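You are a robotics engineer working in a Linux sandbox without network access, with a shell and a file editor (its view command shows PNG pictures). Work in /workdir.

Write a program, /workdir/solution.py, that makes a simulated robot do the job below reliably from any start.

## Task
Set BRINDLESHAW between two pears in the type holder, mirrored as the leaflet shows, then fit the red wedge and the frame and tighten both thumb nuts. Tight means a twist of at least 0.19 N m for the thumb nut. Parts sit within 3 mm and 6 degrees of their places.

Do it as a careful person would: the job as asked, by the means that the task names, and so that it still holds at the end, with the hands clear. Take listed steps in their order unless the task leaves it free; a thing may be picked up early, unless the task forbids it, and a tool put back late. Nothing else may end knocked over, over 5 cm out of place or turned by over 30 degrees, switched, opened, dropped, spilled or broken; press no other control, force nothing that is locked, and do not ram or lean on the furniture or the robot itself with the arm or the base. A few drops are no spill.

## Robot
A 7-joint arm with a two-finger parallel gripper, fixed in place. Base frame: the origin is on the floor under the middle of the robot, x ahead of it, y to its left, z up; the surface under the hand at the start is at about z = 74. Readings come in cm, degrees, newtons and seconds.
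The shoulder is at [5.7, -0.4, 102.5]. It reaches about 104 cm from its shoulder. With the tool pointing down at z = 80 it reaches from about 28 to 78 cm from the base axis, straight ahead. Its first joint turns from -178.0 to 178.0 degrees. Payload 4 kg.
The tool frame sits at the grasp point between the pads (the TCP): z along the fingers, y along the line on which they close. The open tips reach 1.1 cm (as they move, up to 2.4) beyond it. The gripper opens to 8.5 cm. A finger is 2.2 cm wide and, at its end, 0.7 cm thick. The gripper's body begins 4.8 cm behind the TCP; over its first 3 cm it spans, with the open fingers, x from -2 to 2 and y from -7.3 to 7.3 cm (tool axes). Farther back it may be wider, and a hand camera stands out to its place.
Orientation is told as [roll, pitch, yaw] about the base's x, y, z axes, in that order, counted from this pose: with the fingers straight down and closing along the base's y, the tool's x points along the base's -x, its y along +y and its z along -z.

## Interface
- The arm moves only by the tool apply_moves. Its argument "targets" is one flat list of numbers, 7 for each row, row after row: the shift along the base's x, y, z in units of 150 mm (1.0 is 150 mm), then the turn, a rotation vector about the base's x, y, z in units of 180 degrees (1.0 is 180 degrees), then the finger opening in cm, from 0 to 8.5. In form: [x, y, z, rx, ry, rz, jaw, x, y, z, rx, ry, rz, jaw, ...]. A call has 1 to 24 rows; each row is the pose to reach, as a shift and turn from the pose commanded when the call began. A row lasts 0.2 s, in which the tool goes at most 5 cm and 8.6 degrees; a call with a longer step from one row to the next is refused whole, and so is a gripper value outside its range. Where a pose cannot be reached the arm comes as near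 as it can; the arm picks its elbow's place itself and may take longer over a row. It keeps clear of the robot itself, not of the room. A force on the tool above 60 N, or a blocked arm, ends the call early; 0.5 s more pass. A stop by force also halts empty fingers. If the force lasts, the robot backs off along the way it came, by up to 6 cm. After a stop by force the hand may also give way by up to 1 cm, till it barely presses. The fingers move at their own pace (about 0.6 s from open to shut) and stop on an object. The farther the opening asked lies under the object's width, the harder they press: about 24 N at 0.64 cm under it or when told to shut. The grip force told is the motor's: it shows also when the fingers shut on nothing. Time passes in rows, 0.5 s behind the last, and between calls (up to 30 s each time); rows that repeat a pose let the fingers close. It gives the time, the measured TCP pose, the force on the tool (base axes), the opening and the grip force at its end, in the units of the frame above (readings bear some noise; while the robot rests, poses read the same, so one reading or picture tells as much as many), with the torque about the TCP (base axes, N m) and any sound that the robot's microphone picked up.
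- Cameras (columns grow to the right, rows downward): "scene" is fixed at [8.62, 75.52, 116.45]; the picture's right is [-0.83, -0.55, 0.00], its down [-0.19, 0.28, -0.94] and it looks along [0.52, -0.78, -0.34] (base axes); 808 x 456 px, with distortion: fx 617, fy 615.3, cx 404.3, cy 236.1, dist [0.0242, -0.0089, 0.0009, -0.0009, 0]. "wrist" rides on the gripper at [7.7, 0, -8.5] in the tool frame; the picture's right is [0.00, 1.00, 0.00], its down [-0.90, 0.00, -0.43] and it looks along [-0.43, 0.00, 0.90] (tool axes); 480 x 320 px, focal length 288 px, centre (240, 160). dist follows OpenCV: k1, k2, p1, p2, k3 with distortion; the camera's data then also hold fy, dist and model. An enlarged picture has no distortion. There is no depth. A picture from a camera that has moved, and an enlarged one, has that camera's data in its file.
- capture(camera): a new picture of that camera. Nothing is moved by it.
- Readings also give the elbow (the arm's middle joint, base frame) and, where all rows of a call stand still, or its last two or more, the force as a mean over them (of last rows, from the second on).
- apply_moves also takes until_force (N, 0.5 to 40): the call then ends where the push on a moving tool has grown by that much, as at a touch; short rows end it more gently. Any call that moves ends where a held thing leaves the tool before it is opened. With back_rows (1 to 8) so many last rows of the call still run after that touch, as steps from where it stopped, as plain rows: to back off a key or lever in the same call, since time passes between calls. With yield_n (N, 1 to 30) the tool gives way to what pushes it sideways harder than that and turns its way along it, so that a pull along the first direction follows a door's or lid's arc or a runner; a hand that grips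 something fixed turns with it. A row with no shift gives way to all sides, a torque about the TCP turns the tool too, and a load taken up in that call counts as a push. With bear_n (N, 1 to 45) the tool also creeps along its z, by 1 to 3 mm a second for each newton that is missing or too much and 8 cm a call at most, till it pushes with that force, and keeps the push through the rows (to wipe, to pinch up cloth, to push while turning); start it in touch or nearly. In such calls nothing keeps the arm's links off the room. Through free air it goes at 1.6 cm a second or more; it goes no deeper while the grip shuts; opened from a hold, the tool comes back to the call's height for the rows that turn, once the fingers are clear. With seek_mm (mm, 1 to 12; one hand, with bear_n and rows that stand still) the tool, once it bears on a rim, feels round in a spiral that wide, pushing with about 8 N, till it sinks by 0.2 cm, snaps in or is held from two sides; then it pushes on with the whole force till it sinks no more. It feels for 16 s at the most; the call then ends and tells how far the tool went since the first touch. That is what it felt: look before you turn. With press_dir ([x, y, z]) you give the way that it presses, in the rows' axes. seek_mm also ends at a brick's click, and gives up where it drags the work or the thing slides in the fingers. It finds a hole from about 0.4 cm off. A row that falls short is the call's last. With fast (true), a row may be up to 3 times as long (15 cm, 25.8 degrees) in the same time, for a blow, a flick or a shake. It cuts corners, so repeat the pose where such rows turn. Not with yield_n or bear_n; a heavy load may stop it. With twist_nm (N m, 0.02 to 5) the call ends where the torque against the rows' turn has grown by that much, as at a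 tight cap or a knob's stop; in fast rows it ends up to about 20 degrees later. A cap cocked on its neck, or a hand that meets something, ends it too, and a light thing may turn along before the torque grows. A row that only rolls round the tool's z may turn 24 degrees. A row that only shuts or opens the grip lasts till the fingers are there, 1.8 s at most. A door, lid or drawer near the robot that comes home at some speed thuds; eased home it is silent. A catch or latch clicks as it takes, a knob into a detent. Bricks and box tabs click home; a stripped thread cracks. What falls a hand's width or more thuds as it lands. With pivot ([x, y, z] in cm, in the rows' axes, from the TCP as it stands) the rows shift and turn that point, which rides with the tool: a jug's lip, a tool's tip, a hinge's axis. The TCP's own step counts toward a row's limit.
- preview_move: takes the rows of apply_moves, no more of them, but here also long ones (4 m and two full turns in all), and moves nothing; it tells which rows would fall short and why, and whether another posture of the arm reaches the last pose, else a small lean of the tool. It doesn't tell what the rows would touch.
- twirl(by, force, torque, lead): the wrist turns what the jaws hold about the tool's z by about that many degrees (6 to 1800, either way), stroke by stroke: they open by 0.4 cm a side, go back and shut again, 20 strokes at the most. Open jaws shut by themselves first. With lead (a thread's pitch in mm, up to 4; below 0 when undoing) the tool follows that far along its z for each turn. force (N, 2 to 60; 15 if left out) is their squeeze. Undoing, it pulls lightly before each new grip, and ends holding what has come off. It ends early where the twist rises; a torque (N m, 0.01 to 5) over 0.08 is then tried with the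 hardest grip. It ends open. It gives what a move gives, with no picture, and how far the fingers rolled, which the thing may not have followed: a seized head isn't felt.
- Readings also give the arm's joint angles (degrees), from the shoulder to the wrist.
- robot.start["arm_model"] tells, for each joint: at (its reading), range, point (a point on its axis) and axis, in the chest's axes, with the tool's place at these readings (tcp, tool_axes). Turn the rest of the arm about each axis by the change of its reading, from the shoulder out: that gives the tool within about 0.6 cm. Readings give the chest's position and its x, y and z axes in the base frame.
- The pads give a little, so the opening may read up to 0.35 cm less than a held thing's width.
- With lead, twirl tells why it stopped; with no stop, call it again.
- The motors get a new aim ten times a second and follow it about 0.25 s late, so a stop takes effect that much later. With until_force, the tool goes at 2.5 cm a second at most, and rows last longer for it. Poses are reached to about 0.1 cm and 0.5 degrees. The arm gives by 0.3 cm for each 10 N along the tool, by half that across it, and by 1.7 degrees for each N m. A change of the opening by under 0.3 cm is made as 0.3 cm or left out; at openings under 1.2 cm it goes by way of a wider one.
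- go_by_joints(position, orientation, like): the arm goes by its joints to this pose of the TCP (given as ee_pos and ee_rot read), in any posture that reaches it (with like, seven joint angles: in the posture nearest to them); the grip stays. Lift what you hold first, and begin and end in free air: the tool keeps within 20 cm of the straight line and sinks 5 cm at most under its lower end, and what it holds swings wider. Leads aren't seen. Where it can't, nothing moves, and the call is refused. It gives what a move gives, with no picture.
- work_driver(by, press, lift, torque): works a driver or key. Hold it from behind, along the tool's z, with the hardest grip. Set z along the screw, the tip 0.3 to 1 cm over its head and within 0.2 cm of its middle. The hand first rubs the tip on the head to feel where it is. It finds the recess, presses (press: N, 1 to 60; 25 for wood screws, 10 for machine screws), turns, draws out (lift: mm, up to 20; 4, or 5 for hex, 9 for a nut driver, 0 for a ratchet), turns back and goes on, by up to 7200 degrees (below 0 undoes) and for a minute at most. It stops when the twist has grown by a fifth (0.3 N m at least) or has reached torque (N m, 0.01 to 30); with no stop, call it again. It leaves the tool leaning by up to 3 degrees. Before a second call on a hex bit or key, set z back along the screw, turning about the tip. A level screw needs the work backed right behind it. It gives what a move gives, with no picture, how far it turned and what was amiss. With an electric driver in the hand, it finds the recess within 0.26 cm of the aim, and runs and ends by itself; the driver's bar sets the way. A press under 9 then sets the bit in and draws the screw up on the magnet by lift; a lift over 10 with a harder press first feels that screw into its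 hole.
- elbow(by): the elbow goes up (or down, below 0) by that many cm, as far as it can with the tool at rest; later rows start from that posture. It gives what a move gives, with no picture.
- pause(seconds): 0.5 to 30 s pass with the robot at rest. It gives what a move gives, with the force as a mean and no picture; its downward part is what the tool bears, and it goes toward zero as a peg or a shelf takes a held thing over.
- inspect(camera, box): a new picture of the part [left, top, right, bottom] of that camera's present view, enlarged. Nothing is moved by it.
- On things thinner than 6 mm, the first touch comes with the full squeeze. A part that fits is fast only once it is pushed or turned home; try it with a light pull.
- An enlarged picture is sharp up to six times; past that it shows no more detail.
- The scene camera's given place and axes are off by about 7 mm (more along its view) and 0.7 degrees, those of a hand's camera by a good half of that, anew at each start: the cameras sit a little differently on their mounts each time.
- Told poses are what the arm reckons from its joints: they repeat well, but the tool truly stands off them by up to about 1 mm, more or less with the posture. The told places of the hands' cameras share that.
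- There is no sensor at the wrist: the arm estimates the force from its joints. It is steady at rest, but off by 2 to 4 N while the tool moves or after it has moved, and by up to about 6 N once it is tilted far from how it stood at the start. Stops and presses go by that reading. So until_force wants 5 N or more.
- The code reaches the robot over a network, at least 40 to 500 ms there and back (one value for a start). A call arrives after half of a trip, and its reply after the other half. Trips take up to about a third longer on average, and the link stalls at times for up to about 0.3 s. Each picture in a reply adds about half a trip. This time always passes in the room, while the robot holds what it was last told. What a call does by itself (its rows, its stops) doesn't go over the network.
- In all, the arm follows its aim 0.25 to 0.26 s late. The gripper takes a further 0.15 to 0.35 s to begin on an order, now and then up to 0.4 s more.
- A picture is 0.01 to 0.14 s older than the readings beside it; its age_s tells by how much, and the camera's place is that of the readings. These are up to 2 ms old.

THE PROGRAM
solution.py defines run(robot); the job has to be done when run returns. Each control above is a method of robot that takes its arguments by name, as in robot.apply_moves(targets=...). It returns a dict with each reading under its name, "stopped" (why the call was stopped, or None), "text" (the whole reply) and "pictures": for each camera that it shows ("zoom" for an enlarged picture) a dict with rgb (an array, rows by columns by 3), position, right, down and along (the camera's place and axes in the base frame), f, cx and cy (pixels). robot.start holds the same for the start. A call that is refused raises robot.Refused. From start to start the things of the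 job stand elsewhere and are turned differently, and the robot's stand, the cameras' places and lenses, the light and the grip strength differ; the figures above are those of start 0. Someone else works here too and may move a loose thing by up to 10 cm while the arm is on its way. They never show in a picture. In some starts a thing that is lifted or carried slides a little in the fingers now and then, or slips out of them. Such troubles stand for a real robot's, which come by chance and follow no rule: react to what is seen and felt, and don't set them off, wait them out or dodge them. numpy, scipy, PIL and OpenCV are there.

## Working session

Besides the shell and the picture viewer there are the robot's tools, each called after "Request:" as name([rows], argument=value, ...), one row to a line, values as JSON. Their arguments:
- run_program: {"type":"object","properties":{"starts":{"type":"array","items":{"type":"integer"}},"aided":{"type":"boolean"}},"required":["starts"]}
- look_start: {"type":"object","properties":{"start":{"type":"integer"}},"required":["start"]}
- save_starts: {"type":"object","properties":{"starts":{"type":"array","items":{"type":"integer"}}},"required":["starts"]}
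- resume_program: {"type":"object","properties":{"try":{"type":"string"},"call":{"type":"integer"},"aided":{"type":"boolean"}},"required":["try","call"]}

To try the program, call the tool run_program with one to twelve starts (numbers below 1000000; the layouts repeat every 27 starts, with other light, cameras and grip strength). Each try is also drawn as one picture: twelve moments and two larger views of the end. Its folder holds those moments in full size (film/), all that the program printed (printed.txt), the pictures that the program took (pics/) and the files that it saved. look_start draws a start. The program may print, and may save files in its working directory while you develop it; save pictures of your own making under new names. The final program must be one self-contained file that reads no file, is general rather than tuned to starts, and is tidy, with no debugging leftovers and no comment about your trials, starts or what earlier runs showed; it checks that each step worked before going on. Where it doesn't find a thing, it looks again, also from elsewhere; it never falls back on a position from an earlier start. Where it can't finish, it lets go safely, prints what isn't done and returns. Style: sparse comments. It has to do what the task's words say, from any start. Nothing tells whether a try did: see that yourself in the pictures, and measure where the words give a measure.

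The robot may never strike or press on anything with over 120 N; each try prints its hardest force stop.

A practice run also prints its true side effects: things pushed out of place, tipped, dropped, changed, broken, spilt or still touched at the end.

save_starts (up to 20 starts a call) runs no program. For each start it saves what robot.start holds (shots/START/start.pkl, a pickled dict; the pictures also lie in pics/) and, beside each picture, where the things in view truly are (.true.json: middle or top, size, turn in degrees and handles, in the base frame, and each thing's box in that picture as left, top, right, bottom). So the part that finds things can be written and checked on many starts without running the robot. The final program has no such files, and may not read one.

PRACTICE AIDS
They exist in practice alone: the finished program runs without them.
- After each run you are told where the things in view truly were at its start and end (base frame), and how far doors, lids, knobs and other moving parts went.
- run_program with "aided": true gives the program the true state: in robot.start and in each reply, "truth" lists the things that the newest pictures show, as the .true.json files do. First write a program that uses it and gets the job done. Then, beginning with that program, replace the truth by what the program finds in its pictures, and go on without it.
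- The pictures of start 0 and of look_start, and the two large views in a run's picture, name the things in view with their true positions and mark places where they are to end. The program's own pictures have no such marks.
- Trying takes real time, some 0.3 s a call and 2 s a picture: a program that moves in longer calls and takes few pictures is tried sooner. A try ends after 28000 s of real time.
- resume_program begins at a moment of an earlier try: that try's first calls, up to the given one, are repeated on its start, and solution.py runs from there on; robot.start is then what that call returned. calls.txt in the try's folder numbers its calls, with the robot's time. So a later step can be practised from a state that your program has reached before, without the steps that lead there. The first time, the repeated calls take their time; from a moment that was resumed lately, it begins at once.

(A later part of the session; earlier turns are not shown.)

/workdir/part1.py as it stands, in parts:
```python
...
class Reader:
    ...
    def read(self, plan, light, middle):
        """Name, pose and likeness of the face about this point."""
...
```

```bash
cd /workdir && wc -l part1.py part2.py build.py && cat build.py && cat part1.py
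```

```text
  545 part1.py
  385 part2.py
    3 build.py
  933 total
import sys
s=''.join(open(f).read() for f in sys.argv[1:]).replace('#FACES#\n',open('faces.txt').read())
open('solution.py','w').write(s)
"""Sets a mirrored line of foil type, wedges it, fits the frame and tightens its nuts.

Units are cm and degrees. Poses are 4x4 matrices in the base frame. A part's origin is the
middle of its foot, with x along the line of type and z up. The hand's origin is the TCP, with
z up when the fingers point down, y along their closing line and the camera on the -x side.
"""
import cv2
import numpy as np
from scipy.ndimage import gaussian_filter1d
from scipy.optimize import least_squares
from scipy.spatial.transform import Rotation

LINE = ["*", *"BRINDLESHAW", "*", "wedge"]  # from the holder's right end; * is a pear

PLATE_SIZE = (31.6, 4.6)
PLATE_HEIGHT = 2.6
SLOT_END = 10.45
SLOT_DEPTH = 0.6
WINDOW_SIZE = (20.92, 2.1)
STUD_PLACE = 14.0
STUD_HEIGHT = 1.5
TRAY_FLOOR = 0.4
TABLE_GUESS = 74.0

PAD_HALF = 1.1
CAMERA_TILT = 25.5
CAMERA_PLACE = (-7.69, 0.0, 8.42)
PICTURE_SIZE = np.array([480, 320])
FOCAL = 288.0

# Width of each sort, and the outline of its face as seen from above, in 0.01 mm.
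#FACES#

BRIGHT = (0.5, 0.5, 0.0)
PALE = (0.0, 0.0, 1.0)
DARK = (0.0, 0.0, -1.0)
RED = (0.7, -1.4, 0.7)
BLUE = (-0.6, 0.0, 1.0)


class Trouble(Exception):
    """A step went wrong and may be tried again."""


class Stuck(Exception):
    """The job cannot go on."""


def pose(x=0.0, y=0.0, z=0.0, yaw=0.0, pitch=0.0, roll=0.0):
    T = np.eye(4)
    T[:3, :3] = Rotation.from_euler("ZYX", [yaw, pitch, roll], degrees=True).as_matrix()
    T[:3, 3] = x, y, z
    return T


def numbers(T):
    """x, y, z, yaw, pitch and roll of a pose."""
    yaw = np.arctan2(T[1, 0], T[0, 0])
    pitch = np.arctan2(-T[2, 0], np.hypot(T[0, 0], T[1, 0]))
    return np.r_[T[:3, 3], np.degrees([yaw, pitch, np.arctan2(T[2, 1], T[2, 2])])]


def relative(A, B):
    return np.linalg.inv(A) @ B


def transform(T, points):
    return np.asarray(points, float) @ T[:3, :3].T + T[:3, 3]


def wrap(angle, period=360):
    return (angle + period / 2) % period - period / 2


def bearing(point):
    return np.degrees(np.arctan2(point[1], point[0]))


def heading(angle):
    return np.array([np.cos(np.radians(angle)), np.sin(np.radians(angle)), 0.0])


def apart(A, B):
    return np.linalg.norm(A[:2, 3] - B[:2, 3])


def lean(T):
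    return np.degrees(np.arccos(np.clip(T[2, 2], -1, 1)))


def rectangle(length, width):
    return np.array([[-1, -1], [1, -1], [1, 1], [-1, 1]]) * [length / 2, width / 2]


def circle(radius, sides=40):
    return radius * np.array([heading(a)[:2] for a in np.arange(sides) * 360 / sides])


def raised(polygon, z):
    return np.c_[polygon, np.full(len(polygon), z)]


def segments(corners):
    return list(zip(corners, np.roll(corners, -1, axis=0)))


def edge_points(lines, colour, step):
    """Rows of point, direction and colour mix; the mix is higher to the left of each line."""
    rows = [np.zeros((0, 9))]
    for a, b in lines:
        length = np.linalg.norm(b - a)
        count = max(1, round(length / step))
        points = a + (np.arange(count)[:, None] + 0.5) / count * (b - a)
        rows.append(np.c_[points, np.tile(np.r_[(b - a) / length, colour], (count, 1))])
    return np.vstack(rows)


class Part:
    """Size and visible edges of a part. tips is the fingertips' height over its foot."""

    def __init__(self, name, size, tips, edges, turn=360):
        self.name, self.tips, self.fixed_edges, self.turn = name, tips, edges, turn
        self.width, self.depth, self.height = size

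    def edges(self, view, T):
        return self.fixed_edges

    def top(self, T):
        return transform(T, [0, 0, self.height])


class Block(Part):
    """A convex part, whose silhouette counts as well."""

    corners = colour = None

    def silhouette(self, view, T):
        pixels = view.project(transform(T, self.corners)).astype(np.float32)
        return segments(self.corners[cv2.convexHull(pixels, True, True, False)[:, 0]])


class Sort(Block):
    def __init__(self, name):
        width, text = FACES[name]
        self.face = [np.array([p.split(",") for p in loop.split()], float) / 1000
                     for loop in text.split("/")]
        lines = [line for loop in self.face for line in segments(raised(loop, 2.3))]
        super().__init__(name, (width, 2.0, 2.3), 1.0, edge_points(lines, BRIGHT, 0.06),
                         180 if name in "HIO" else 360)
        self.corners = np.vstack([raised(rectangle(width, 2.0), z) for z in (0, 2.1)])

    def edges(self, view, T):
        foot = [(a, b) for a, b in self.silhouette(view, T) if a[2] == b[2] == 0]
        return np.vstack([self.fixed_edges, edge_points(foot, DARK, 0.08)])


class Wedge(Block):
    def __init__(self):
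        super().__init__("wedge", (1.1, 2.0, 2.0), 0.95, None, 180)
        self.corners = np.vstack([raised(rectangle(0.6, 1.8), 0), raised(rectangle(1.1, 2.0), 0.5),
                                  raised(rectangle(1.1, 2.0), 2.0)])

    def edges(self, view, T):
        outer = self.silhouette(view, T)
        known = {(*a, *b) for a, b in outer}
        inner = [(a, b) for a, b in segments(self.corners[8:]) if (*a, *b) not in known]
        return np.vstack([edge_points(outer, RED, 0.06), edge_points(inner, (1, 0, 0), 0.06)])


def make_parts():
    parts = {name: Sort(name) for name in FACES}
    parts["wedge"] = Wedge()
    plate = segments(raised(rectangle(*PLATE_SIZE), 0))
    edges = np.vstack([edge_points(plate[::2], PALE, 0.25), edge_points(plate[1::2], PALE, 0.1)])
    parts["holder"] = Part("holder", (*PLATE_SIZE, 0), 0, edges, 180)
    outer = segments(raised(rectangle(*PLATE_SIZE), 0.6))
    window = segments(raised(rectangle(*WINDOW_SIZE)[::-1], 0.6))
    holes = [line for x in (-STUD_PLACE, STUD_PLACE)
             for line in segments(raised(circle(0.365, 20)[::-1] + [x, 0], 0.6))]
    edges = np.vstack([edge_points(outer[::2] + window[::2], BLUE, 0.25),
                       edge_points(outer[1::2] + window[1::2] + holes, BLUE, 0.1)])
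    parts["frame"] = Part("frame", (*PLATE_SIZE, 0.6), 0.1, edges, 180)
    rings = segments(raised(circle(1.205, 72), 1.0)) + segments(raised(circle(0.33)[::-1], 1.0))
    parts["nut"] = Part("nut", (2.55, 2.55, 1.0), 0.25, edge_points(rings, BRIGHT, 1), 0)
    return parts


PARTS = make_parts()


class View:
    """A hand-camera picture. mount is the camera's true pose relative to its told one."""

    def __init__(self, picture, mount):
        self.rgb = np.asarray(picture["rgb"], np.float32)
        self.focal = picture["f"]
        self.centre = np.array([picture["cx"], picture["cy"]]) - 0.5
        self.told = np.eye(4)
        axes = np.array([picture["right"], picture["down"], picture["along"]]).T
        self.told[:3, :3] = Rotation.from_matrix(axes).as_matrix()
        self.told[:3, 3] = picture["position"]
        self.pose = self.told @ mount

    def project(self, points):
        local = (points - self.pose[:3, 3]) @ self.pose[:3, :3]
        return self.focal * local[..., :2] / np.maximum(local[..., 2:], 0.1) + self.centre

    def on_plane(self, pixels, z):
        rays = np.c_[(np.asarray(pixels) - self.centre) / self.focal, np.ones(len(pixels))]
        rays = rays @ self.pose[:3, :3].T
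        return self.pose[:3, 3] + rays * (z - self.pose[2, 3]) / np.minimum(rays[:, 2:], -0.2)

    def sample(self, pixels, rgb=None):
        """Colours at these pixels; NaN outside the picture."""
        pixels = pixels.astype(np.float32)
        return cv2.remap(self.rgb if rgb is None else rgb, pixels[..., 0], pixels[..., 1],
                         cv2.INTER_LINEAR, borderValue=(np.nan,) * 3)


class Plan:
    """A picture redrawn as a map of one level plane."""

    def __init__(self, view, z, cell):
        corners = view.on_plane(rectangle(*PICTURE_SIZE) + PICTURE_SIZE / 2, z)
        self.z, self.cell, self.origin = z, cell, corners.min(0)[:2]
        columns, rows = (np.ptp(corners, axis=0)[:2] / cell).astype(int) + 1
        grid = self.points(np.stack(np.meshgrid(np.arange(columns), np.arange(rows)), -1))
        shrink = cell * view.focal / np.linalg.norm(corners.mean(0) - view.pose[:3, 3])
        smooth = cv2.GaussianBlur(view.rgb, (0, 0), 0.4 * shrink) if shrink > 1.5 else None
        rgb = view.sample(view.project(grid), smooth)
        self.seen = np.isfinite(rgb[..., 0])
        self.rgb = np.nan_to_num(rgb)

    def points(self, cells):
        xy = self.origin + np.asarray(cells, float) * self.cell
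        return np.concatenate([xy, np.full(xy.shape[:-1] + (1,), self.z)], -1)

    def mix(self, colour):
        return self.rgb @ np.float32(colour)

    def disc(self, diameter):
        return cv2.getStructuringElement(cv2.MORPH_ELLIPSE, (int(diameter / self.cell) | 1,) * 2)

    def boxes(self, mask):
        """Middle, yaw of the long side, length and width of each blob."""
        found = []
        for contour in cv2.findContours(mask.astype(np.uint8), cv2.RETR_EXTERNAL,
                                        cv2.CHAIN_APPROX_SIMPLE)[0]:
            middle, (a, b), angle = cv2.minAreaRect(contour)
            found.append((self.points(middle), angle if a > b else angle + 90,
                          (max(a, b) + 1) * self.cell, (min(a, b) + 1) * self.cell))
        return found


class Match:
    """Where a picture shows the edges of a part, looked for within reach of pose T."""

    def __init__(self, view, part, T, reach):
        edges = part.edges(view, T)
        points = transform(T, edges[:, :3])
        pixels = view.project(points)
        along = view.project(points + 0.01 * edges[:, 3:6] @ T[:3, :3].T) - pixels
        normals = np.c_[-along[:, 1], along[:, 0]]
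        normals /= np.linalg.norm(normals, axis=1, keepdims=True) + 1e-9
        scale = view.focal / np.linalg.norm(points - view.pose[:3, 3], axis=1)
        inside = ((pixels > 4) & (pixels < PICTURE_SIZE - 5)).all(1)
        span = max(3, int(reach * np.median(scale[inside]))) if inside.any() else 3
        steps = np.arange(-span, span + 0.1, 0.5)
        colours = view.sample(pixels[:, None] + steps[:, None] * normals[:, None])
        profile = (colours * edges[:, None, 6:]).sum(-1)
        fall = np.nan_to_num(-2 * gaussian_filter1d(profile, 1.8, 1, order=1, mode="nearest"))
        peaks = (fall[:, 1:-1] >= fall[:, :-2]) & (fall[:, 1:-1] > fall[:, 2:])
        best = (peaks * fall[:, 1:-1] * (1 - 0.5 * (steps[1:-1] / span) ** 2)).argmax(1)
        rows = np.arange(len(edges))
        before, peak, after = (fall[rows, best + k] for k in range(3))
        offset = steps[best + 1] + 0.25 * (before - after) / np.minimum(before - 2 * peak + after,
                                                                        -1e-6)
        good = inside & peaks[rows, best] & (peak > 4)
        self.view, self.visible = view, inside.sum()
        self.points, self.normals, self.scale = edges[good, :3], normals[good], scale[good]
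        self.pixels = pixels[good] + offset[good, None] * self.normals

    def errors(self, T, spread=0.0):
        """Distances from the edges seen, in cm. spread is how far, in pixels, they bleed out."""
        off = self.view.project(transform(T, self.points)) - self.pixels
        return ((off * self.normals).sum(1) + spread) / self.scale


def agreement(matches, T, spread, tolerance=0.02):
    """The share of the part's edges in view that lie where pose T puts them."""
    close = sum((np.abs(m.errors(T, spread)) < np.maximum(tolerance, 0.8 / m.scale)).sum()
                for m in matches)
    return close / max(20, sum(m.visible for m in matches))


def solve(errors, x, scale):
    """Robust least squares for unknowns that are about 1 in size and likely near 0."""
    for _ in range(6):
        now = errors(x)
        slope = np.stack([(errors(x + 1e-3 * e) - now) / 1e-3 for e in np.eye(len(x))], 1)
        weighted = slope.T / (scale ** 2 + now ** 2)
        x = x - np.linalg.solve(weighted @ slope + np.eye(len(x)), weighted @ now + x)
    return x


def fit(views, part, guess, slack, reach):
    """The pose near guess that suits the pictures best, and how well it does.

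    slack tells how far x, y, z, yaw, pitch and roll may be off.
    """
    x, T = np.zeros(7), guess
    reaches = [reach]
    while reaches[-1] > 0.07:
        reaches.append(0.6 * reaches[-1])
    for reach in reaches + reaches[-1:]:
        matches = [Match(view, part, T, reach) for view in views]

        def errors(x):
            moved = guess @ pose(*x[:6] * slack)
            return np.concatenate([m.errors(moved, 0.3 * x[6]) for m in matches])

        x = solve(errors, x, max(0.012, 0.25 * reach))
        T = guess @ pose(*x[:6] * slack)
    return T, agreement(matches, T, 0.3 * x[6])


def calibrate(views, holder):
    """The camera's true mount and the holder's pose, from views of the holder."""
    slack = np.array([0.5, 0.5, 0.5, 0.6, 0.6, 0.6, 1, 1, 1, 2, 0.3])
    x = np.zeros(len(slack))

    def apply(x):
        values = x * slack
        mount = pose(*values[:6])
        for view in views:
            view.pose = view.told @ mount
        return mount, holder @ pose(*values[6:10]), values[10]

    for reach in (1.0, 0.7, 0.5, 0.3, 0.15, 0.1):
        T = apply(x)[1]
        matches = [Match(view, PARTS["holder"], T, reach) for view in views]

        def errors(x):
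            state = apply(x)[1:]
            return np.concatenate([m.errors(*state) for m in matches])

        x = solve(errors, x, 0.25 * reach)
    mount, T, spread = apply(x)
    return mount, T, agreement(matches, T, spread, 0.06)


class Reader:
    """Tells sorts by their faces, at any turn."""

    CELL, HALF, PLAY = 0.07, 19, 4

    def __init__(self):
        side, fine = 2 * self.HALF + 1, 4
        self.labels, faces, masks = [], [], []

        def draw(loops, yaw):
            canvas = np.zeros((side * fine,) * 2, np.uint8)
            turn = pose(yaw=yaw)[:2, :2].T * fine / self.CELL
            cv2.fillPoly(canvas, [np.round(loop @ turn + (side * fine - 1) / 2).astype(np.int32)
                                  for loop in loops], 255)
            return cv2.resize(canvas, (side, side), interpolation=cv2.INTER_AREA) / 255

        for name in FACES:
            part = PARTS[name]
            for yaw in range(0, part.turn, 5):
                mask = draw([rectangle(part.width - 0.1, 1.8)], yaw).ravel() > 0.5
                face = cv2.GaussianBlur(draw(part.face, yaw), (0, 0), 0.7).ravel()
                face = (face - face[mask].mean()) * mask
                self.labels.append((name, yaw))
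                faces.append(face / np.linalg.norm(face))
                masks.append(mask)
        self.faces, self.masks = np.float32(faces).T, np.float32(masks).T

    def read(self, plan, light, middle):
        """Name, pose and likeness of the face about this point."""
        cell = (middle[:2] - plan.origin) / plan.cell
        side = 2 * self.HALF + 1
        patch = cv2.getRectSubPix(light, (side + 2 * self.PLAY,) * 2, tuple(cell))
        windows = np.lib.stride_tricks.sliding_window_view(patch - patch.mean(), (side, side))
        windows = windows.reshape(-1, side * side)
        spread = windows ** 2 @ self.masks - (windows @ self.masks) ** 2 / self.masks.sum(0)
        likeness = windows @ self.faces / np.sqrt(np.maximum(spread, 0) + 1e4)
        window, label = np.unravel_index(likeness.argmax(), likeness.shape)
        row, column = divmod(window, 2 * self.PLAY + 1)
        x, y, z = plan.points(cell + [column - self.PLAY, row - self.PLAY])
        name, yaw = self.labels[label]
        return name, pose(x, y, z - PARTS[name].height, yaw), float(likeness.max())

    def find(self, view, floor):
        plan = Plan(view, floor + PARTS["*"].height, self.CELL)
        light = plan.mix(BRIGHT)
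        strokes = cv2.morphologyEx(light, cv2.MORPH_TOPHAT, plan.disc(1.6))
        near = cv2.dilate(strokes, plan.disc(1.0))
        red, green, blue = np.moveaxis(plan.rgb, -1, 0)
        yellow = (blue < 0.92 * light) & (green > 0.82 * red)
        found = [self.read(plan, light, middle) for middle, _, length, _
                 in plan.boxes((strokes > np.maximum(40, 0.6 * near)) & yellow)
                 if 1.0 < length < 2.8]
        return [sighting for sighting in found if sighting[2] > 0.85]


def find_wedges(view, floor):
    plan = Plan(view, floor + 1.5, 0.07)
    red = cv2.GaussianBlur(plan.mix(RED), (0, 0), 1)
    return [("wedge", pose(*middle[:2], floor, yaw + 90), 0.8)
            for middle, yaw, length, width in plan.boxes(red > max(25, 0.45 * red.max()))
            if 1.5 < length < 4 and 0.7 < width < 3]


def find_nuts(view, floor):
    nut = PARTS["nut"]
    plan = Plan(view, floor + nut.height, 0.07)
    radius = np.hypot(*np.mgrid[-23:24, -23:24]) * plan.cell
    ring = cv2.GaussianBlur(np.float32((radius > 0.33) & (radius < 1.23)), (0, 0), 1)
    likeness = cv2.matchTemplate(plan.mix(PALE), ring, cv2.TM_CCOEFF_NORMED)
    best = cv2.dilate(likeness, plan.disc(2))
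    return [("nut", pose(*plan.points([column + 23, row + 23])[:2], floor),
             float(likeness[row, column]))
            for row, column in np.argwhere((likeness > 0.8) & (likeness == best))]


def find_bars(view, name, z):
    """The holder's plate or the frame, by its colour and size."""
    part = PARTS[name]
    plan = Plan(view, z + part.height, 0.12)
    image = cv2.GaussianBlur(plan.mix(BLUE) if name == "frame" else plan.rgb.min(-1), (0, 0), 1)
    low, high = np.percentile(image[plan.seen], [40, 99])
    found = []
    for share in (0.35, 0.55, 0.75):
        mask = np.uint8(image > low + share * (high - low))
        for middle, yaw, length, width in plan.boxes(mask):
            if abs(length - part.width) < 3 and 3.5 < width < 7:
                T, quality = fit([view], part, pose(*middle[:2], z, yaw), (1, 1, 1, 2, 0, 0), 1.0)
                found.append((name, T, quality))
    return sorted([s for s in found if s[2] > 0.5], key=lambda s: -s[2])[:1]


def tip_reach(opening):
    """How far the fingertips stand beyond the TCP."""
    return np.sqrt(5.7 ** 2 - (opening / 2 - 0.6) ** 2) - 3.28


class Arm:
    """Straight moves of the hand. aim holds its commanded x, y, z, yaw, pitch and roll."""

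    def __init__(self, robot):
        self.robot, self.reading = robot, robot.start
        self.jaw = float(np.clip(self.reading["width"], 0, 8.5))
        self.mount = np.eye(4)
        self.aim = self.measured()
        model = robot.start["arm_model"]
        joints = np.array(model["point"])
        self.shoulder = np.array(self.reading["chest position"]) + [*joints[0, :2], joints[1, 2]]
        self.span = np.linalg.norm(np.diff(joints[[1, 3, 5]], axis=0), axis=1).sum()
        self.wrist = np.linalg.norm(joints[5] - model["tcp"])

    def reaches(self, T):
        return np.linalg.norm(transform(T, [0, 0, self.wrist]) - self.shoulder) < self.span - 1.2

    def measured(self):
        """The hand's pose as read; its yaw counts whole turns as the last joint does."""
        place = self.reading["ee_pos"]
        roll, pitch, yaw = self.reading["ee_rot"]
        by_joint = self.reading["joint angles"][6] + 180 + bearing(place)
        return np.r_[place, by_joint + wrap(yaw - by_joint), pitch, roll]

    def hand(self):
        return pose(*self.aim)

    def camera(self):
        axes = np.array([[0, 1, 0, 0], [1, 0, 0, 0], [0, 0, -1, 0], [0, 0, 0, 1]])
        return self.hand() @ pose(*CAMERA_PLACE, pitch=-CAMERA_TILT) @ axes @ self.mount

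    def follow(self, path, jaw=None, **options):
        """Runs through these aims. False if a touch, a loss or the arm's reach ended it."""
        self.jaw = self.jaw if jaw is None else float(np.clip(jaw, 0, 8.5))
        for first in range(0, len(path), 20):
            start, rows = self.hand(), []
            for aim in path[first:first + 20]:
                turn = Rotation.from_matrix(pose(*aim)[:3, :3] @ start[:3, :3].T)
                rows += [*(aim[:3] - start[:3, 3]) / 15, *turn.as_rotvec() / np.pi, self.jaw]
            self.reading = self.robot.apply_moves(targets=[float(v) for v in rows], **options)
            now = self.measured()
            now[3] = aim[3] + wrap(now[3] - aim[3])
            if self.reading["stopped"] or "out of reach" in self.reading["text"]:
                self.aim = now
                return False
            self.aim = aim.copy()
        return True

    def go(self, goal, jaw=None, step=4.0, rest=1, **options):
        change = goal - self.aim
        count = int(max(np.linalg.norm(change[:3]) / step, np.abs(change[3:]).sum() / 8.3)) + 1
        path = [self.aim + change * (k + 1) / count for k in range(count)]
        return self.follow(path + path[-1:] * rest, jaw, **options)

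    def adjust(self, T, **options):
        """To pose T, turning the short way."""
        goal = numbers(T)
        goal[3] = self.aim[3] + wrap(goal[3] - self.aim[3])
        return self.go(goal, **options)

    def shift(self, offset, **options):
        return self.go(self.aim + np.r_[offset, 0, 0, 0], **options)

    def set_jaw(self, opening):
        self.follow([self.aim] * 5, opening)
        return self.reading["width"]

    def picture(self, point=None, span=None):
        """The whole view, or one enlarged about a point so as to be span cm high."""
        if point is None:
            return View(self.robot.capture(camera="wrist")["pictures"]["wrist"], self.mount)
        x, y, depth = transform(np.linalg.inv(self.camera()), point)
        half = PICTURE_SIZE / 2 * np.clip(span * FOCAL / depth / PICTURE_SIZE[1], 1 / 6, 0.95)
        middle = np.clip(PICTURE_SIZE / 2 + FOCAL * np.array([x, y]) / depth,
                         half, PICTURE_SIZE - half)
        return self.enlarged([*middle - half, *middle + half])

    def enlarged(self, box):
        reply = self.robot.inspect(camera="wrist", box=[float(v) for v in box])
        return View(reply["pictures"]["zoom"], self.mount)


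def unwound(T):
    """The numbers of a hand pose, with the yaw that the last joint allows."""
    aim = numbers(T)
    middle = bearing(aim) + 180
    aim[3] = middle + wrap(aim[3] - middle)
    return aim


def lifted(T, height):
    return pose(z=height) @ T


def camera_above(point, height):
    """The hand pose that puts the camera straight over a point, fingers on the robot's side."""
    hand = pose(*point[:2], point[2] + height, bearing(point) + 180, CAMERA_TILT)
    return hand @ pose(*-np.array(CAMERA_PLACE))
```

```bash
cd /workdir && cat part2.py && cat tmp/off.py tmp/m.py
```

```text
class Job:
    # Points on the outside of the gripper, its camera and the wrist, in the hand's axes.
    HULL = np.array([[x, side * y, z] for side in (-1, 1) for x, y, z in (
        (2, 6.8, 5), (-2, 6.8, 5), (-10.3, 2.5, 8), (3.3, 3.3, 10), (-9, 4.5, 18))])

    def __init__(self, robot):
        self.robot, self.arm, self.reader = robot, Arm(robot), Reader()
        self.table, self.holder = TABLE_GUESS, None
        self.horizon = np.full(360, 200.0)  # by bearing, where the leaflets' feet stand
        self.sightings = []
        self.held = self.grip = None
        self.placed = 0

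    # Getting about

    def clear(self, hand):
        """Whether this pose is in reach and keeps off the leaflets, which lean back."""
        points = transform(hand, self.HULL)
        room = self.horizon[np.round(bearing(points.T)).astype(int)]
        room = room + 0.33 * (points[:, 2] - self.table) - 0.5
        return self.arm.reaches(hand) and (np.hypot(*points.T[:2]) < room).all()

    def carry_height(self):
        return self.table + PLATE_HEIGHT + 2.4

    def travel(self, hand, jaw=None):
        """To a pose over the table: up first or down last, and round the leaflets."""
        start, goal = self.arm.aim.copy(), unwound(hand)
        stops = [goal]
        if not all(self.clear(pose(*start + k * (goal - start))) for k in np.arange(1, 20) / 20):
            inner = min(62, self.horizon.min() - 12)
            stops = [np.r_[aim[:2] * min(1, inner / np.hypot(*aim[:2])), aim[2:]]
                     for aim in (start, goal)] + stops
        for stop in stops:
            self.checked(self.arm.go(stop, jaw, rest=2 if stop is goal else 0))

    def checked(self, arrived):
        if self.held and self.arm.reading["width"] < self.held_width - 0.4:
            raise Trouble(f"{self.held.name} left the fingers")
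        if not arrived:
            raise Trouble(f"a move ended early: {self.arm.reading['stopped'] or 'out of reach'}")

    def rise(self):
        low = self.carry_height() + 3.5 - self.arm.aim[2]
        if low > 0:
            self.arm.shift([0, 0, low], step=2)

    # Looking

    def look_down(self, point, height):
        point = np.r_[point[:2], self.table]
        while not self.clear(camera_above(point, height)) and np.hypot(*point[:2]) > 50:
            point[:2] *= 0.98
        self.travel(camera_above(point, height), 8.5)

    def sweep(self, bearings, radius):
        views = []
        if abs(bearing(self.arm.aim) - bearings[0]) > abs(bearing(self.arm.aim) - bearings[-1]):
            bearings = bearings[::-1]
        for angle in bearings:
            self.look_down(radius * heading(angle), 47)
            views += [self.arm.picture(), self.arm.enlarged([120, 0, 360, 160]),
                      self.arm.enlarged([120, 125, 360, 285])]
        return views

    def survey(self):
        """Finds the holder, calibrates the camera on it and notes where things lie."""
        start = self.arm.aim
        self.arm.go(np.r_[start[:2] * 45 / np.hypot(*start[:2]), max(start[2], 104), start[3:]], 8.5)
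        views = []
        for bearings, radius in (np.arange(-54, 49, 17), 61), (np.arange(-62, 63, 18), 52):
            views += self.sweep(bearings, radius)
            found = [s for view in views[::3]
                     for s in find_bars(view, "holder", self.table + PLATE_HEIGHT)]
            for _, T, _ in sorted(found, key=lambda s: -s[2])[:2]:
                if self.measure_holder(T):
                    for view in views:
                        view.pose = view.told @ self.arm.mount
                        self.note(view)
                        self.note_leaflets(view)
                    print('DBG holder', numbers(self.holder), numbers(self.arm.mount), 'horizon', self.horizon[np.arange(-50, 50, 5)].round())  #DBG
                    print('DBG seen', ' '.join(f'{n}({T[0,3]:.0f},{T[1,3]:.0f})' for n, T, q in self.sightings))  #DBG
                    return
        raise Stuck("the type holder was not found")

    def measure_holder(self, rough):
        if wrap(numbers(rough)[3] - bearing(rough[:, 3])) > 0:
            rough = rough @ pose(yaw=180)
        views, angles = [], [(0, 0), (-90, 0), (-90, CAMERA_TILT), (-180, 0)]
        for side in (-1, 1):
            end = transform(rough, [13 * side, 0, 0])
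            for yaw, pitch in angles[::-side]:
                camera = pose(*end, numbers(rough)[3] + yaw, pitch - CAMERA_TILT) @ pose(z=19)
                self.travel(camera @ pose(pitch=CAMERA_TILT) @ pose(*-np.array(CAMERA_PLACE)))
                views.append(self.arm.picture(end, 9))
        mount, holder, quality = calibrate(views, rough)
        if quality < 0.85:
            return False
        self.arm.mount, self.holder, self.table = mount, holder, holder[2, 3] - PLATE_HEIGHT
        return True

    def note_leaflets(self, view):
        if view.focal < 1.5 * FOCAL:
            return
        plan = Plan(view, self.table, 0.2)
        low, high = plan.rgb.min(-1), plan.rgb.max(-1)
        white = np.uint8((low > 0.84 * high) & (low > 1.5 * np.median(low[plan.seen])))
        white = cv2.morphologyEx(white, cv2.MORPH_OPEN, plan.disc(0.5))
        count, labels = cv2.connectedComponents(white)
        for label in range(1, count):
            points = plan.points(np.argwhere(labels == label)[:, ::-1])
            on_holder = np.abs(transform(np.linalg.inv(self.holder), points)[:, :2]) < [20, 5]
            if np.ptp(points, axis=0).max() > 6 and on_holder.all(1).mean() < 0.5:
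                np.minimum.at(self.horizon, np.round(bearing(points.T)).astype(int),
                              np.hypot(*points.T[:2]))

    def detect(self, view, names, floor=None):
        floor = self.table + TRAY_FLOOR if floor is None else floor
        found = []
        if set(names) & set(FACES):
            found += self.reader.find(view, floor)
        if "wedge" in names:
            found += find_wedges(view, floor)
        if "nut" in names:
            found += find_nuts(view, floor - TRAY_FLOOR)
        if "frame" in names:
            found += find_bars(view, "frame", floor + 1)
        return [s for s in found if s[0] in names
                and np.hypot(*s[1][:2, 3]) < self.horizon[round(bearing(s[1][:, 3]))]]

    def note(self, view):
        for sighting in self.detect(view, list(PARTS) if view.focal > 1.5 * FOCAL else ["frame"]):
            self.remember(*sighting)

    def remember(self, name, T, quality=1.0):
        same = [s for s in self.sightings if s[0] == name and apart(s[1], T) < 1.5]
        self.forget(name, T)
        self.sightings.insert(0, max([(name, T, quality)] + same * (quality < 1), key=lambda s: s[2]))

    def forget(self, name, T):
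        self.sightings = [s for s in self.sightings if s[0] != name or apart(s[1], T) > 1.5]

    def loose(self, name):
        """Where parts of this name were last seen, save those already fitted."""
        fitted = [self.place(k) for k in range(self.placed) if LINE[k] == name]
        return [T for seen, T, _ in self.sightings
                if seen == name and all(apart(T, other) > 1 for other in fitted)]

    def glance(self, point):
        self.look_down(point, 40)
        self.note(self.arm.picture())
        for box in ([0, 10, 270, 190], [210, 10, 480, 190], [120, 125, 360, 285]):
            self.note(self.arm.enlarged(box))

    def search(self, name, near):
        """Yields after each wider search for a part."""
        if near is not None:
            self.glance(near)
            yield
        for bearings, radius in (np.arange(-54, 49, 17), 61), (np.arange(-62, 63, 18), 68):
            for view in self.sweep(bearings, radius):
                self.note(view)
            yield

    def examine(self, part, rough):
        """The exact pose of a part that should lie under the camera, or None."""
        if part.name == "frame":
            view, found = self.arm.enlarged([100, 0, 380, 187]), [rough]
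        else:
            view = self.arm.picture(part.top(rough), 5)
            floor = rough[2, 3] + TRAY_FLOOR * (part.name == "nut")
            found = [T for _, T, _ in self.detect(view, [part.name], floor)] + [rough]
        for guess in found:
            turns = range(0, 180, 30) if part.name == "wedge" else (0,)
            slack = (0.4, 0.4, 0.3, 8 * bool(part.turn), 0, 0)
            T, quality = max((fit([view], part, guess @ pose(yaw=yaw), slack, 0.3) for yaw in turns),
                             key=lambda result: result[1])
            if quality > 0.65:
                if part.name in "NS":
                    T = right_way_up(self.arm.picture(part.top(T), 2.5), part, T)
                print('DBG examine', part.name, numbers(T), round(quality, 2))  #DBG
                return T
        print('DBG examine failed', part.name, numbers(rough), len(found), quality)  #DBG
        return None

    def held_pose(self):
        """The pose of what the fingers hold, as the camera shows it."""
        part, hand = self.held, self.arm.hand()
        if part.name == "frame":
            view = self.arm.enlarged([100, 0, 380, 187])
        else:
            view = self.arm.picture(transform(hand @ self.grip, [0, 0, 0.7 * part.height]), 4.5)
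        best = None, 0
        for x, z, pitch in [(0, 0, 0)] + [(x, z, pitch) for x in (0, -0.4, 0.4, -0.8, 0.8)
                                          for z in (0, -0.5) for pitch in (0, -15, 15)]:
            guess = hand @ pose(x, 0, z - 2, 0, pitch) @ pose(z=2) @ self.grip
            slack = (0.4, 0.1, 0.3, 1.0 * bool(part.turn), 5, 0.3)
            best = max(best, fit([view], part, guess, slack, 0.3), key=lambda result: result[1])
            if best[1] > 0.75:
                break
        print('DBG held', part.name, numbers(relative(self.grip, relative(hand, best[0]))), round(best[1], 2))  #DBG
        if best[1] < 0.5:
            raise Trouble(f"{part.name} is not seen in the fingers")
        self.grip = relative(hand, best[0])
        return best[0]

    # Taking and putting down

    def working_grasps(self, part, T):
        """Upright grasps from which a part can be fitted, the best first."""
        height = part.tips + tip_reach(part.depth)
        if part.name == "nut":
            out = bearing(T[:, 3]) - numbers(T)[3]
            return [T @ pose(z=height, yaw=out + yaw)
                    for yaw in (180, 150, 210, 120, 240, 90, 270, 60, 300, 30, 330)]
        if part.name == "frame":
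            # Off its middle, so that the camera sees an end of the window.
            return [T @ pose(yaw=yaw) @ pose(-3, 0, height) for yaw in (0, 180)]
        # The pads stay behind the face that will meet the line.
        grasps = [pose(min(0, part.width / 2 - 0.08 - PAD_HALF), 0, height, yaw) for yaw in (0, 180)]
        return [T @ grasp for grasp in grasps]

    def fetching_grasps(self, part, T):
        """Grasps that lean outward, for parts too far off or too near a leaflet."""
        out = bearing(T[:, 3]) + 180 - numbers(T)[3]
        grasps = []
        if part.name == "nut":
            options = [(out + yaw, part.depth) for yaw in (0, -25, 25, -50, 50)]
        else:
            options = sorted(((yaw, part.width if yaw % 180 else part.depth)
                              for yaw in (0, 90, 180, 270)), key=lambda o: abs(wrap(o[0] - out)))[:2]
        for pitch in (CAMERA_TILT, 35):
            for yaw, width in options:
                corner = pose(0.5, 0, 0.7 * part.tips, 0, pitch)
                grasps.append((T @ pose(yaw=yaw) @ corner @ pose(-PAD_HALF, 0, tip_reach(width)), width))
        return grasps

    def hover(self, hand, T):
        return lifted(hand, max(self.carry_height() - T[2, 3], 3))

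    def plan_grasp(self, part, T):
        """Hand pose, width between the pads, and whether the part can be fitted from it."""
        if part.turn == 180 and abs(wrap(numbers(T)[3] - numbers(self.holder)[3])) > 90:
            T = T @ pose(yaw=180)
        options = [(hand, part.depth, True) for hand in self.working_grasps(part, T)]
        options += [(hand, width, False) for hand, width in self.fetching_grasps(part, T)]
        for hand, width, working in options:
            wound = abs(wrap(numbers(hand)[3] - bearing(hand[:, 3])))
            if wound > 20 and self.clear(hand) and self.clear(self.hover(hand, T)):
                return T, hand, width, working
        raise Trouble(f"{part.name} is out of reach")

    def approach(self, part, T):
        """Brings the open hand over a part; gives its grasp, or None if the part is gone."""
        for _ in range(3):
            T, hand, width, _ = self.plan_grasp(part, T)
            self.travel(self.hover(hand, T), width + 1.2)
            self.forget(part.name, T)
            T = self.examine(part, T)
            if T is None:
                return None
            self.remember(part.name, T)
            plan = self.plan_grasp(part, T)
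            off = numbers(relative(hand, plan[1]))
            if np.abs(off[:3]).max() < 1.2 and np.abs(off[3:]).max() < 10:
                return plan
        return None

    def find(self, part):
        last = self.lost_at
        searches = None
        while True:
            while self.loose(part.name):
                rough = self.loose(part.name)[0]
                plan = self.approach(part, rough)
                if plan:
                    return plan
                self.forget(part.name, rough)
                last = rough[:3, 3]
            searches = searches or self.search(part.name, last)
            if next(searches, False) is False:
                raise Stuck(f"{part.name} was not found")

    lost_at = None

    def take(self, part):
        """Ends with the part lifted in a grasp from which it can be fitted."""
        for _ in range(3):
            T, hand, width, working = self.find(part)
            self.checked(self.arm.adjust(lifted(hand, 2.2), jaw=width + 1.0, step=1.5, rest=0))
            self.checked(self.arm.adjust(hand, step=0.5, until_force=8))
            reading = self.arm.set_jaw(width - 0.8)
            print('DBG gripped', part.name, reading, self.arm.reading['grasp_force'], working, self.arm.aim, self.arm.reading['wrist_force'])  #DBG
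            if abs(reading - width + 0.1) > 0.3:
                raise Trouble(f"the fingers did not close on {part.name}")
            self.forget(part.name, T)
            self.held, self.held_width, self.grip = part, reading, relative(hand, T)
            self.checked(self.arm.adjust(self.hover(hand, T), step=1.5))
            if working:
                return
            self.put_aside()
        raise Trouble(f"{part.name} could not be brought into reach")

    def release(self, margin=1.0):
        opening = self.held_width + margin
        self.held = None
        self.arm.set_jaw(opening)

    def put_aside(self):
        """Stands the held part on the free table in front of the holder."""
        part = self.held
        spot = transform(self.holder, [0, -13, -PLATE_HEIGHT])
        level = numbers(self.arm.hand() @ self.grip)[3] - self.arm.aim[3]
        goal = pose(*spot, bearing(spot) + 180 + level)
        self.travel(self.hover(goal @ np.linalg.inv(self.grip), goal))
        self.held_pose()
        hand = goal @ np.linalg.inv(self.grip)
        self.checked(self.arm.adjust(lifted(hand, 0.6), step=1.5, rest=0))
        self.arm.adjust(lifted(hand, -0.3), step=0.15, until_force=5)
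        self.release()
        self.remember(part.name, goal)
        self.rise()

    # The steps

    def place(self, index):
        """Where a piece of the line belongs; the slot's play is shared out between them."""
        widths = [PARTS[name].width for name in LINE[:index + 1]]
        play = 0.19 if LINE[index] == "wedge" else 0.03 + 0.009 * index
        return self.holder @ pose(SLOT_END - sum(widths) + widths[-1] / 2 - play, 0, -SLOT_DEPTH)

    def holder_here(self):
        """The holder's pose as it appears from the arm's present posture."""
        view = self.arm.enlarged([100, 0, 380, 187])
        T, quality = fit([view], PARTS["holder"], self.holder, (0.05, 0.1, 0.1, 0.2, 0, 0), 0.2)
        print('DBG local', numbers(relative(self.holder, T)), round(quality, 2))  #DBG
        return T if quality > 0.7 else self.holder

    def set_piece(self, index):
        part = PARTS[LINE[index]]
        self.take(part)
        gap = pose(x=0 if part.name == "wedge" else -0.3)
        self.travel(self.hover(self.place(index) @ gap @ np.linalg.inv(self.grip), self.place(index)))
        goal = self.holder_here() @ relative(self.holder, self.place(index))
        self.held_pose()
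        unhand = np.linalg.inv(self.grip)
        self.checked(self.arm.adjust(lifted(goal @ gap @ unhand, 2.6), step=0.5))
        self.checked(self.arm.adjust(lifted(goal @ gap @ unhand, 1.0), step=0.8, rest=1, until_force=8))
        a = self.arm.adjust(lifted(goal @ gap @ unhand, 0.1), step=0.2, until_force=7)
        print('DBG down', a, numbers(relative(goal, pose(*self.arm.measured()) @ self.grip)), self.arm.reading['wrist_force'])  #DBG
        self.checked(a)
        a = self.arm.adjust(lifted(goal @ unhand, 0.1), step=0.1, until_force=8)
        print('DBG slide', a, numbers(relative(goal, pose(*self.arm.measured()) @ self.grip)), self.arm.reading['wrist_force'])  #DBG
        a = self.arm.shift([0, 0, -0.4], step=0.1, until_force=5)
        print('DBG seat', a, numbers(relative(goal, pose(*self.arm.measured()) @ self.grip)), self.arm.reading['wrist_force'])  #DBG
        self.release()
        self.arm.shift([0, 0, 3], step=1)
        view = self.arm.picture(part.top(goal), 4.5)
        T, quality = fit([view], part, goal, (0.3, 0.1, 0.2, 3, 2, 1), 0.3)
        print('DBG set', part.name, numbers(relative(goal, T)), round(quality, 2))  #DBG

    def run(self):
        self.survey()
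        for index in range(len(LINE)):
            self.set_piece(index)
            self.placed = index + 1


def right_way_up(view, part, T):
    """Of a nearly symmetric face's two turns, the one that suits its outline better."""
    face = Part(part.name, (part.width, part.depth, part.height), 0, part.fixed_edges)
    results = []
    for yaw in (0, 180):
        turned = fit([view], face, T @ pose(yaw=yaw), (0.2, 0.2, 0.2, 3, 0.5, 0.5), 0.1)[0]
        errors = Match(view, face, turned, 0.08).errors(turned)
        results.append((np.minimum(np.abs(errors - np.median(errors)), 0.02).mean(), yaw))
    print('DBG way up', results)  #DBG
    return T @ pose(yaw=min(results)[1])


def run(robot):
    np.set_printoptions(precision=2, suppress=True, linewidth=200)  #DBG
    Job(robot).run()
import sys,glob,json,re; sys.path.insert(0,'.')
from solution import *
np.set_printoptions(precision=2,suppress=True,linewidth=170)
def pics(run):
    out=[]
    for f in sorted(glob.glob(f'runs/{run}/pics/*.png'),key=lambda f:int(f.split('/')[-1].split('_')[0])):
        if f.split('/')[-1].startswith('000'): continue
        d=json.load(open(f[:-4]+'.json')); d['rgb']=cv2.imread(f)[:,:,::-1]; d['file']=f; out.append(d)
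    return out
def truth(st):
    T=json.load(open(f'shots/{st%27}/pics/000_scene.true.json'))['things']
    nm=lambda n: n[7].upper() if n.startswith('letter') else '*' if n[0]=='p' else n.split()[-1]
    return [(nm(t['name']),np.array(t['centre']),t['yaw']) for t in T]
import sys, cv2, numpy as np
# usage: m.py out ncols scale files...
out,n,sc=sys.argv[1],int(sys.argv[2]),float(sys.argv[3])
ims=[]
for f in sys.argv[4:]:
    im=cv2.imread(f); im=cv2.resize(im,None,fx=sc,fy=sc,interpolation=cv2.INTER_AREA if sc<1 else cv2.INTER_CUBIC)
    cv2.putText(im,f.split('/')[-1][:-4],(3,14),0,0.45,(0,255,255),1); ims.append(im)
H=max(i.shape[0] for i in ims);W=max(i.shape[1] for i in ims)
ims=[cv2.copyMakeBorder(i,0,H-i.shape[0],0,W-i.shape[1],0) for i in ims]
while len(ims)%n: ims.append(np.zeros_like(ims[0]))
cv2.imwrite(out,np.vstack([np.hstack(ims[i:i+n]) for i in range(0,len(ims),n)]))
```

View /workdir/start0/pics/000_scene.png

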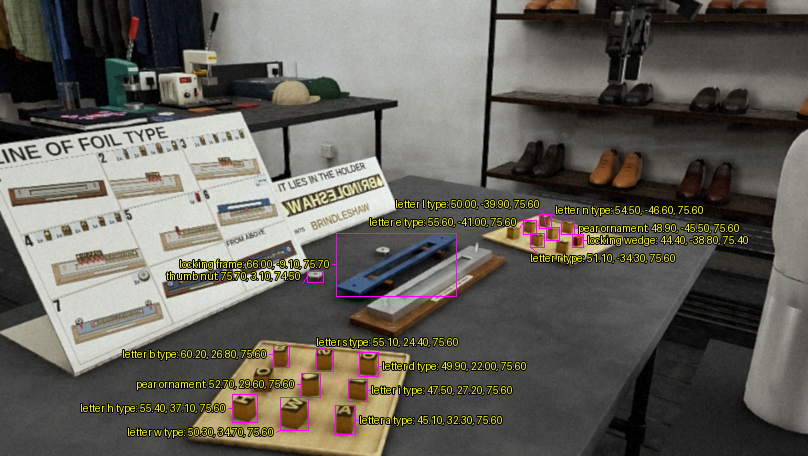

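```bash
cd /workdir && python3 - <<'E'
s=open('part2.py').read()
s=s.replace("""        self.sightings.insert(0, max([(name, T, quality)] + same * (quality < 1), key=lambda s: s[2]))
""","""        rivals = same if quality < 1 else []
        self.sightings.insert(0, max([(name, T, quality)] + rivals, key=lambda s: s[2]))
""")
open('part2.py','w').write(s)
E
python3 build.py part1.py part2.py
```

```text
(no output)
```

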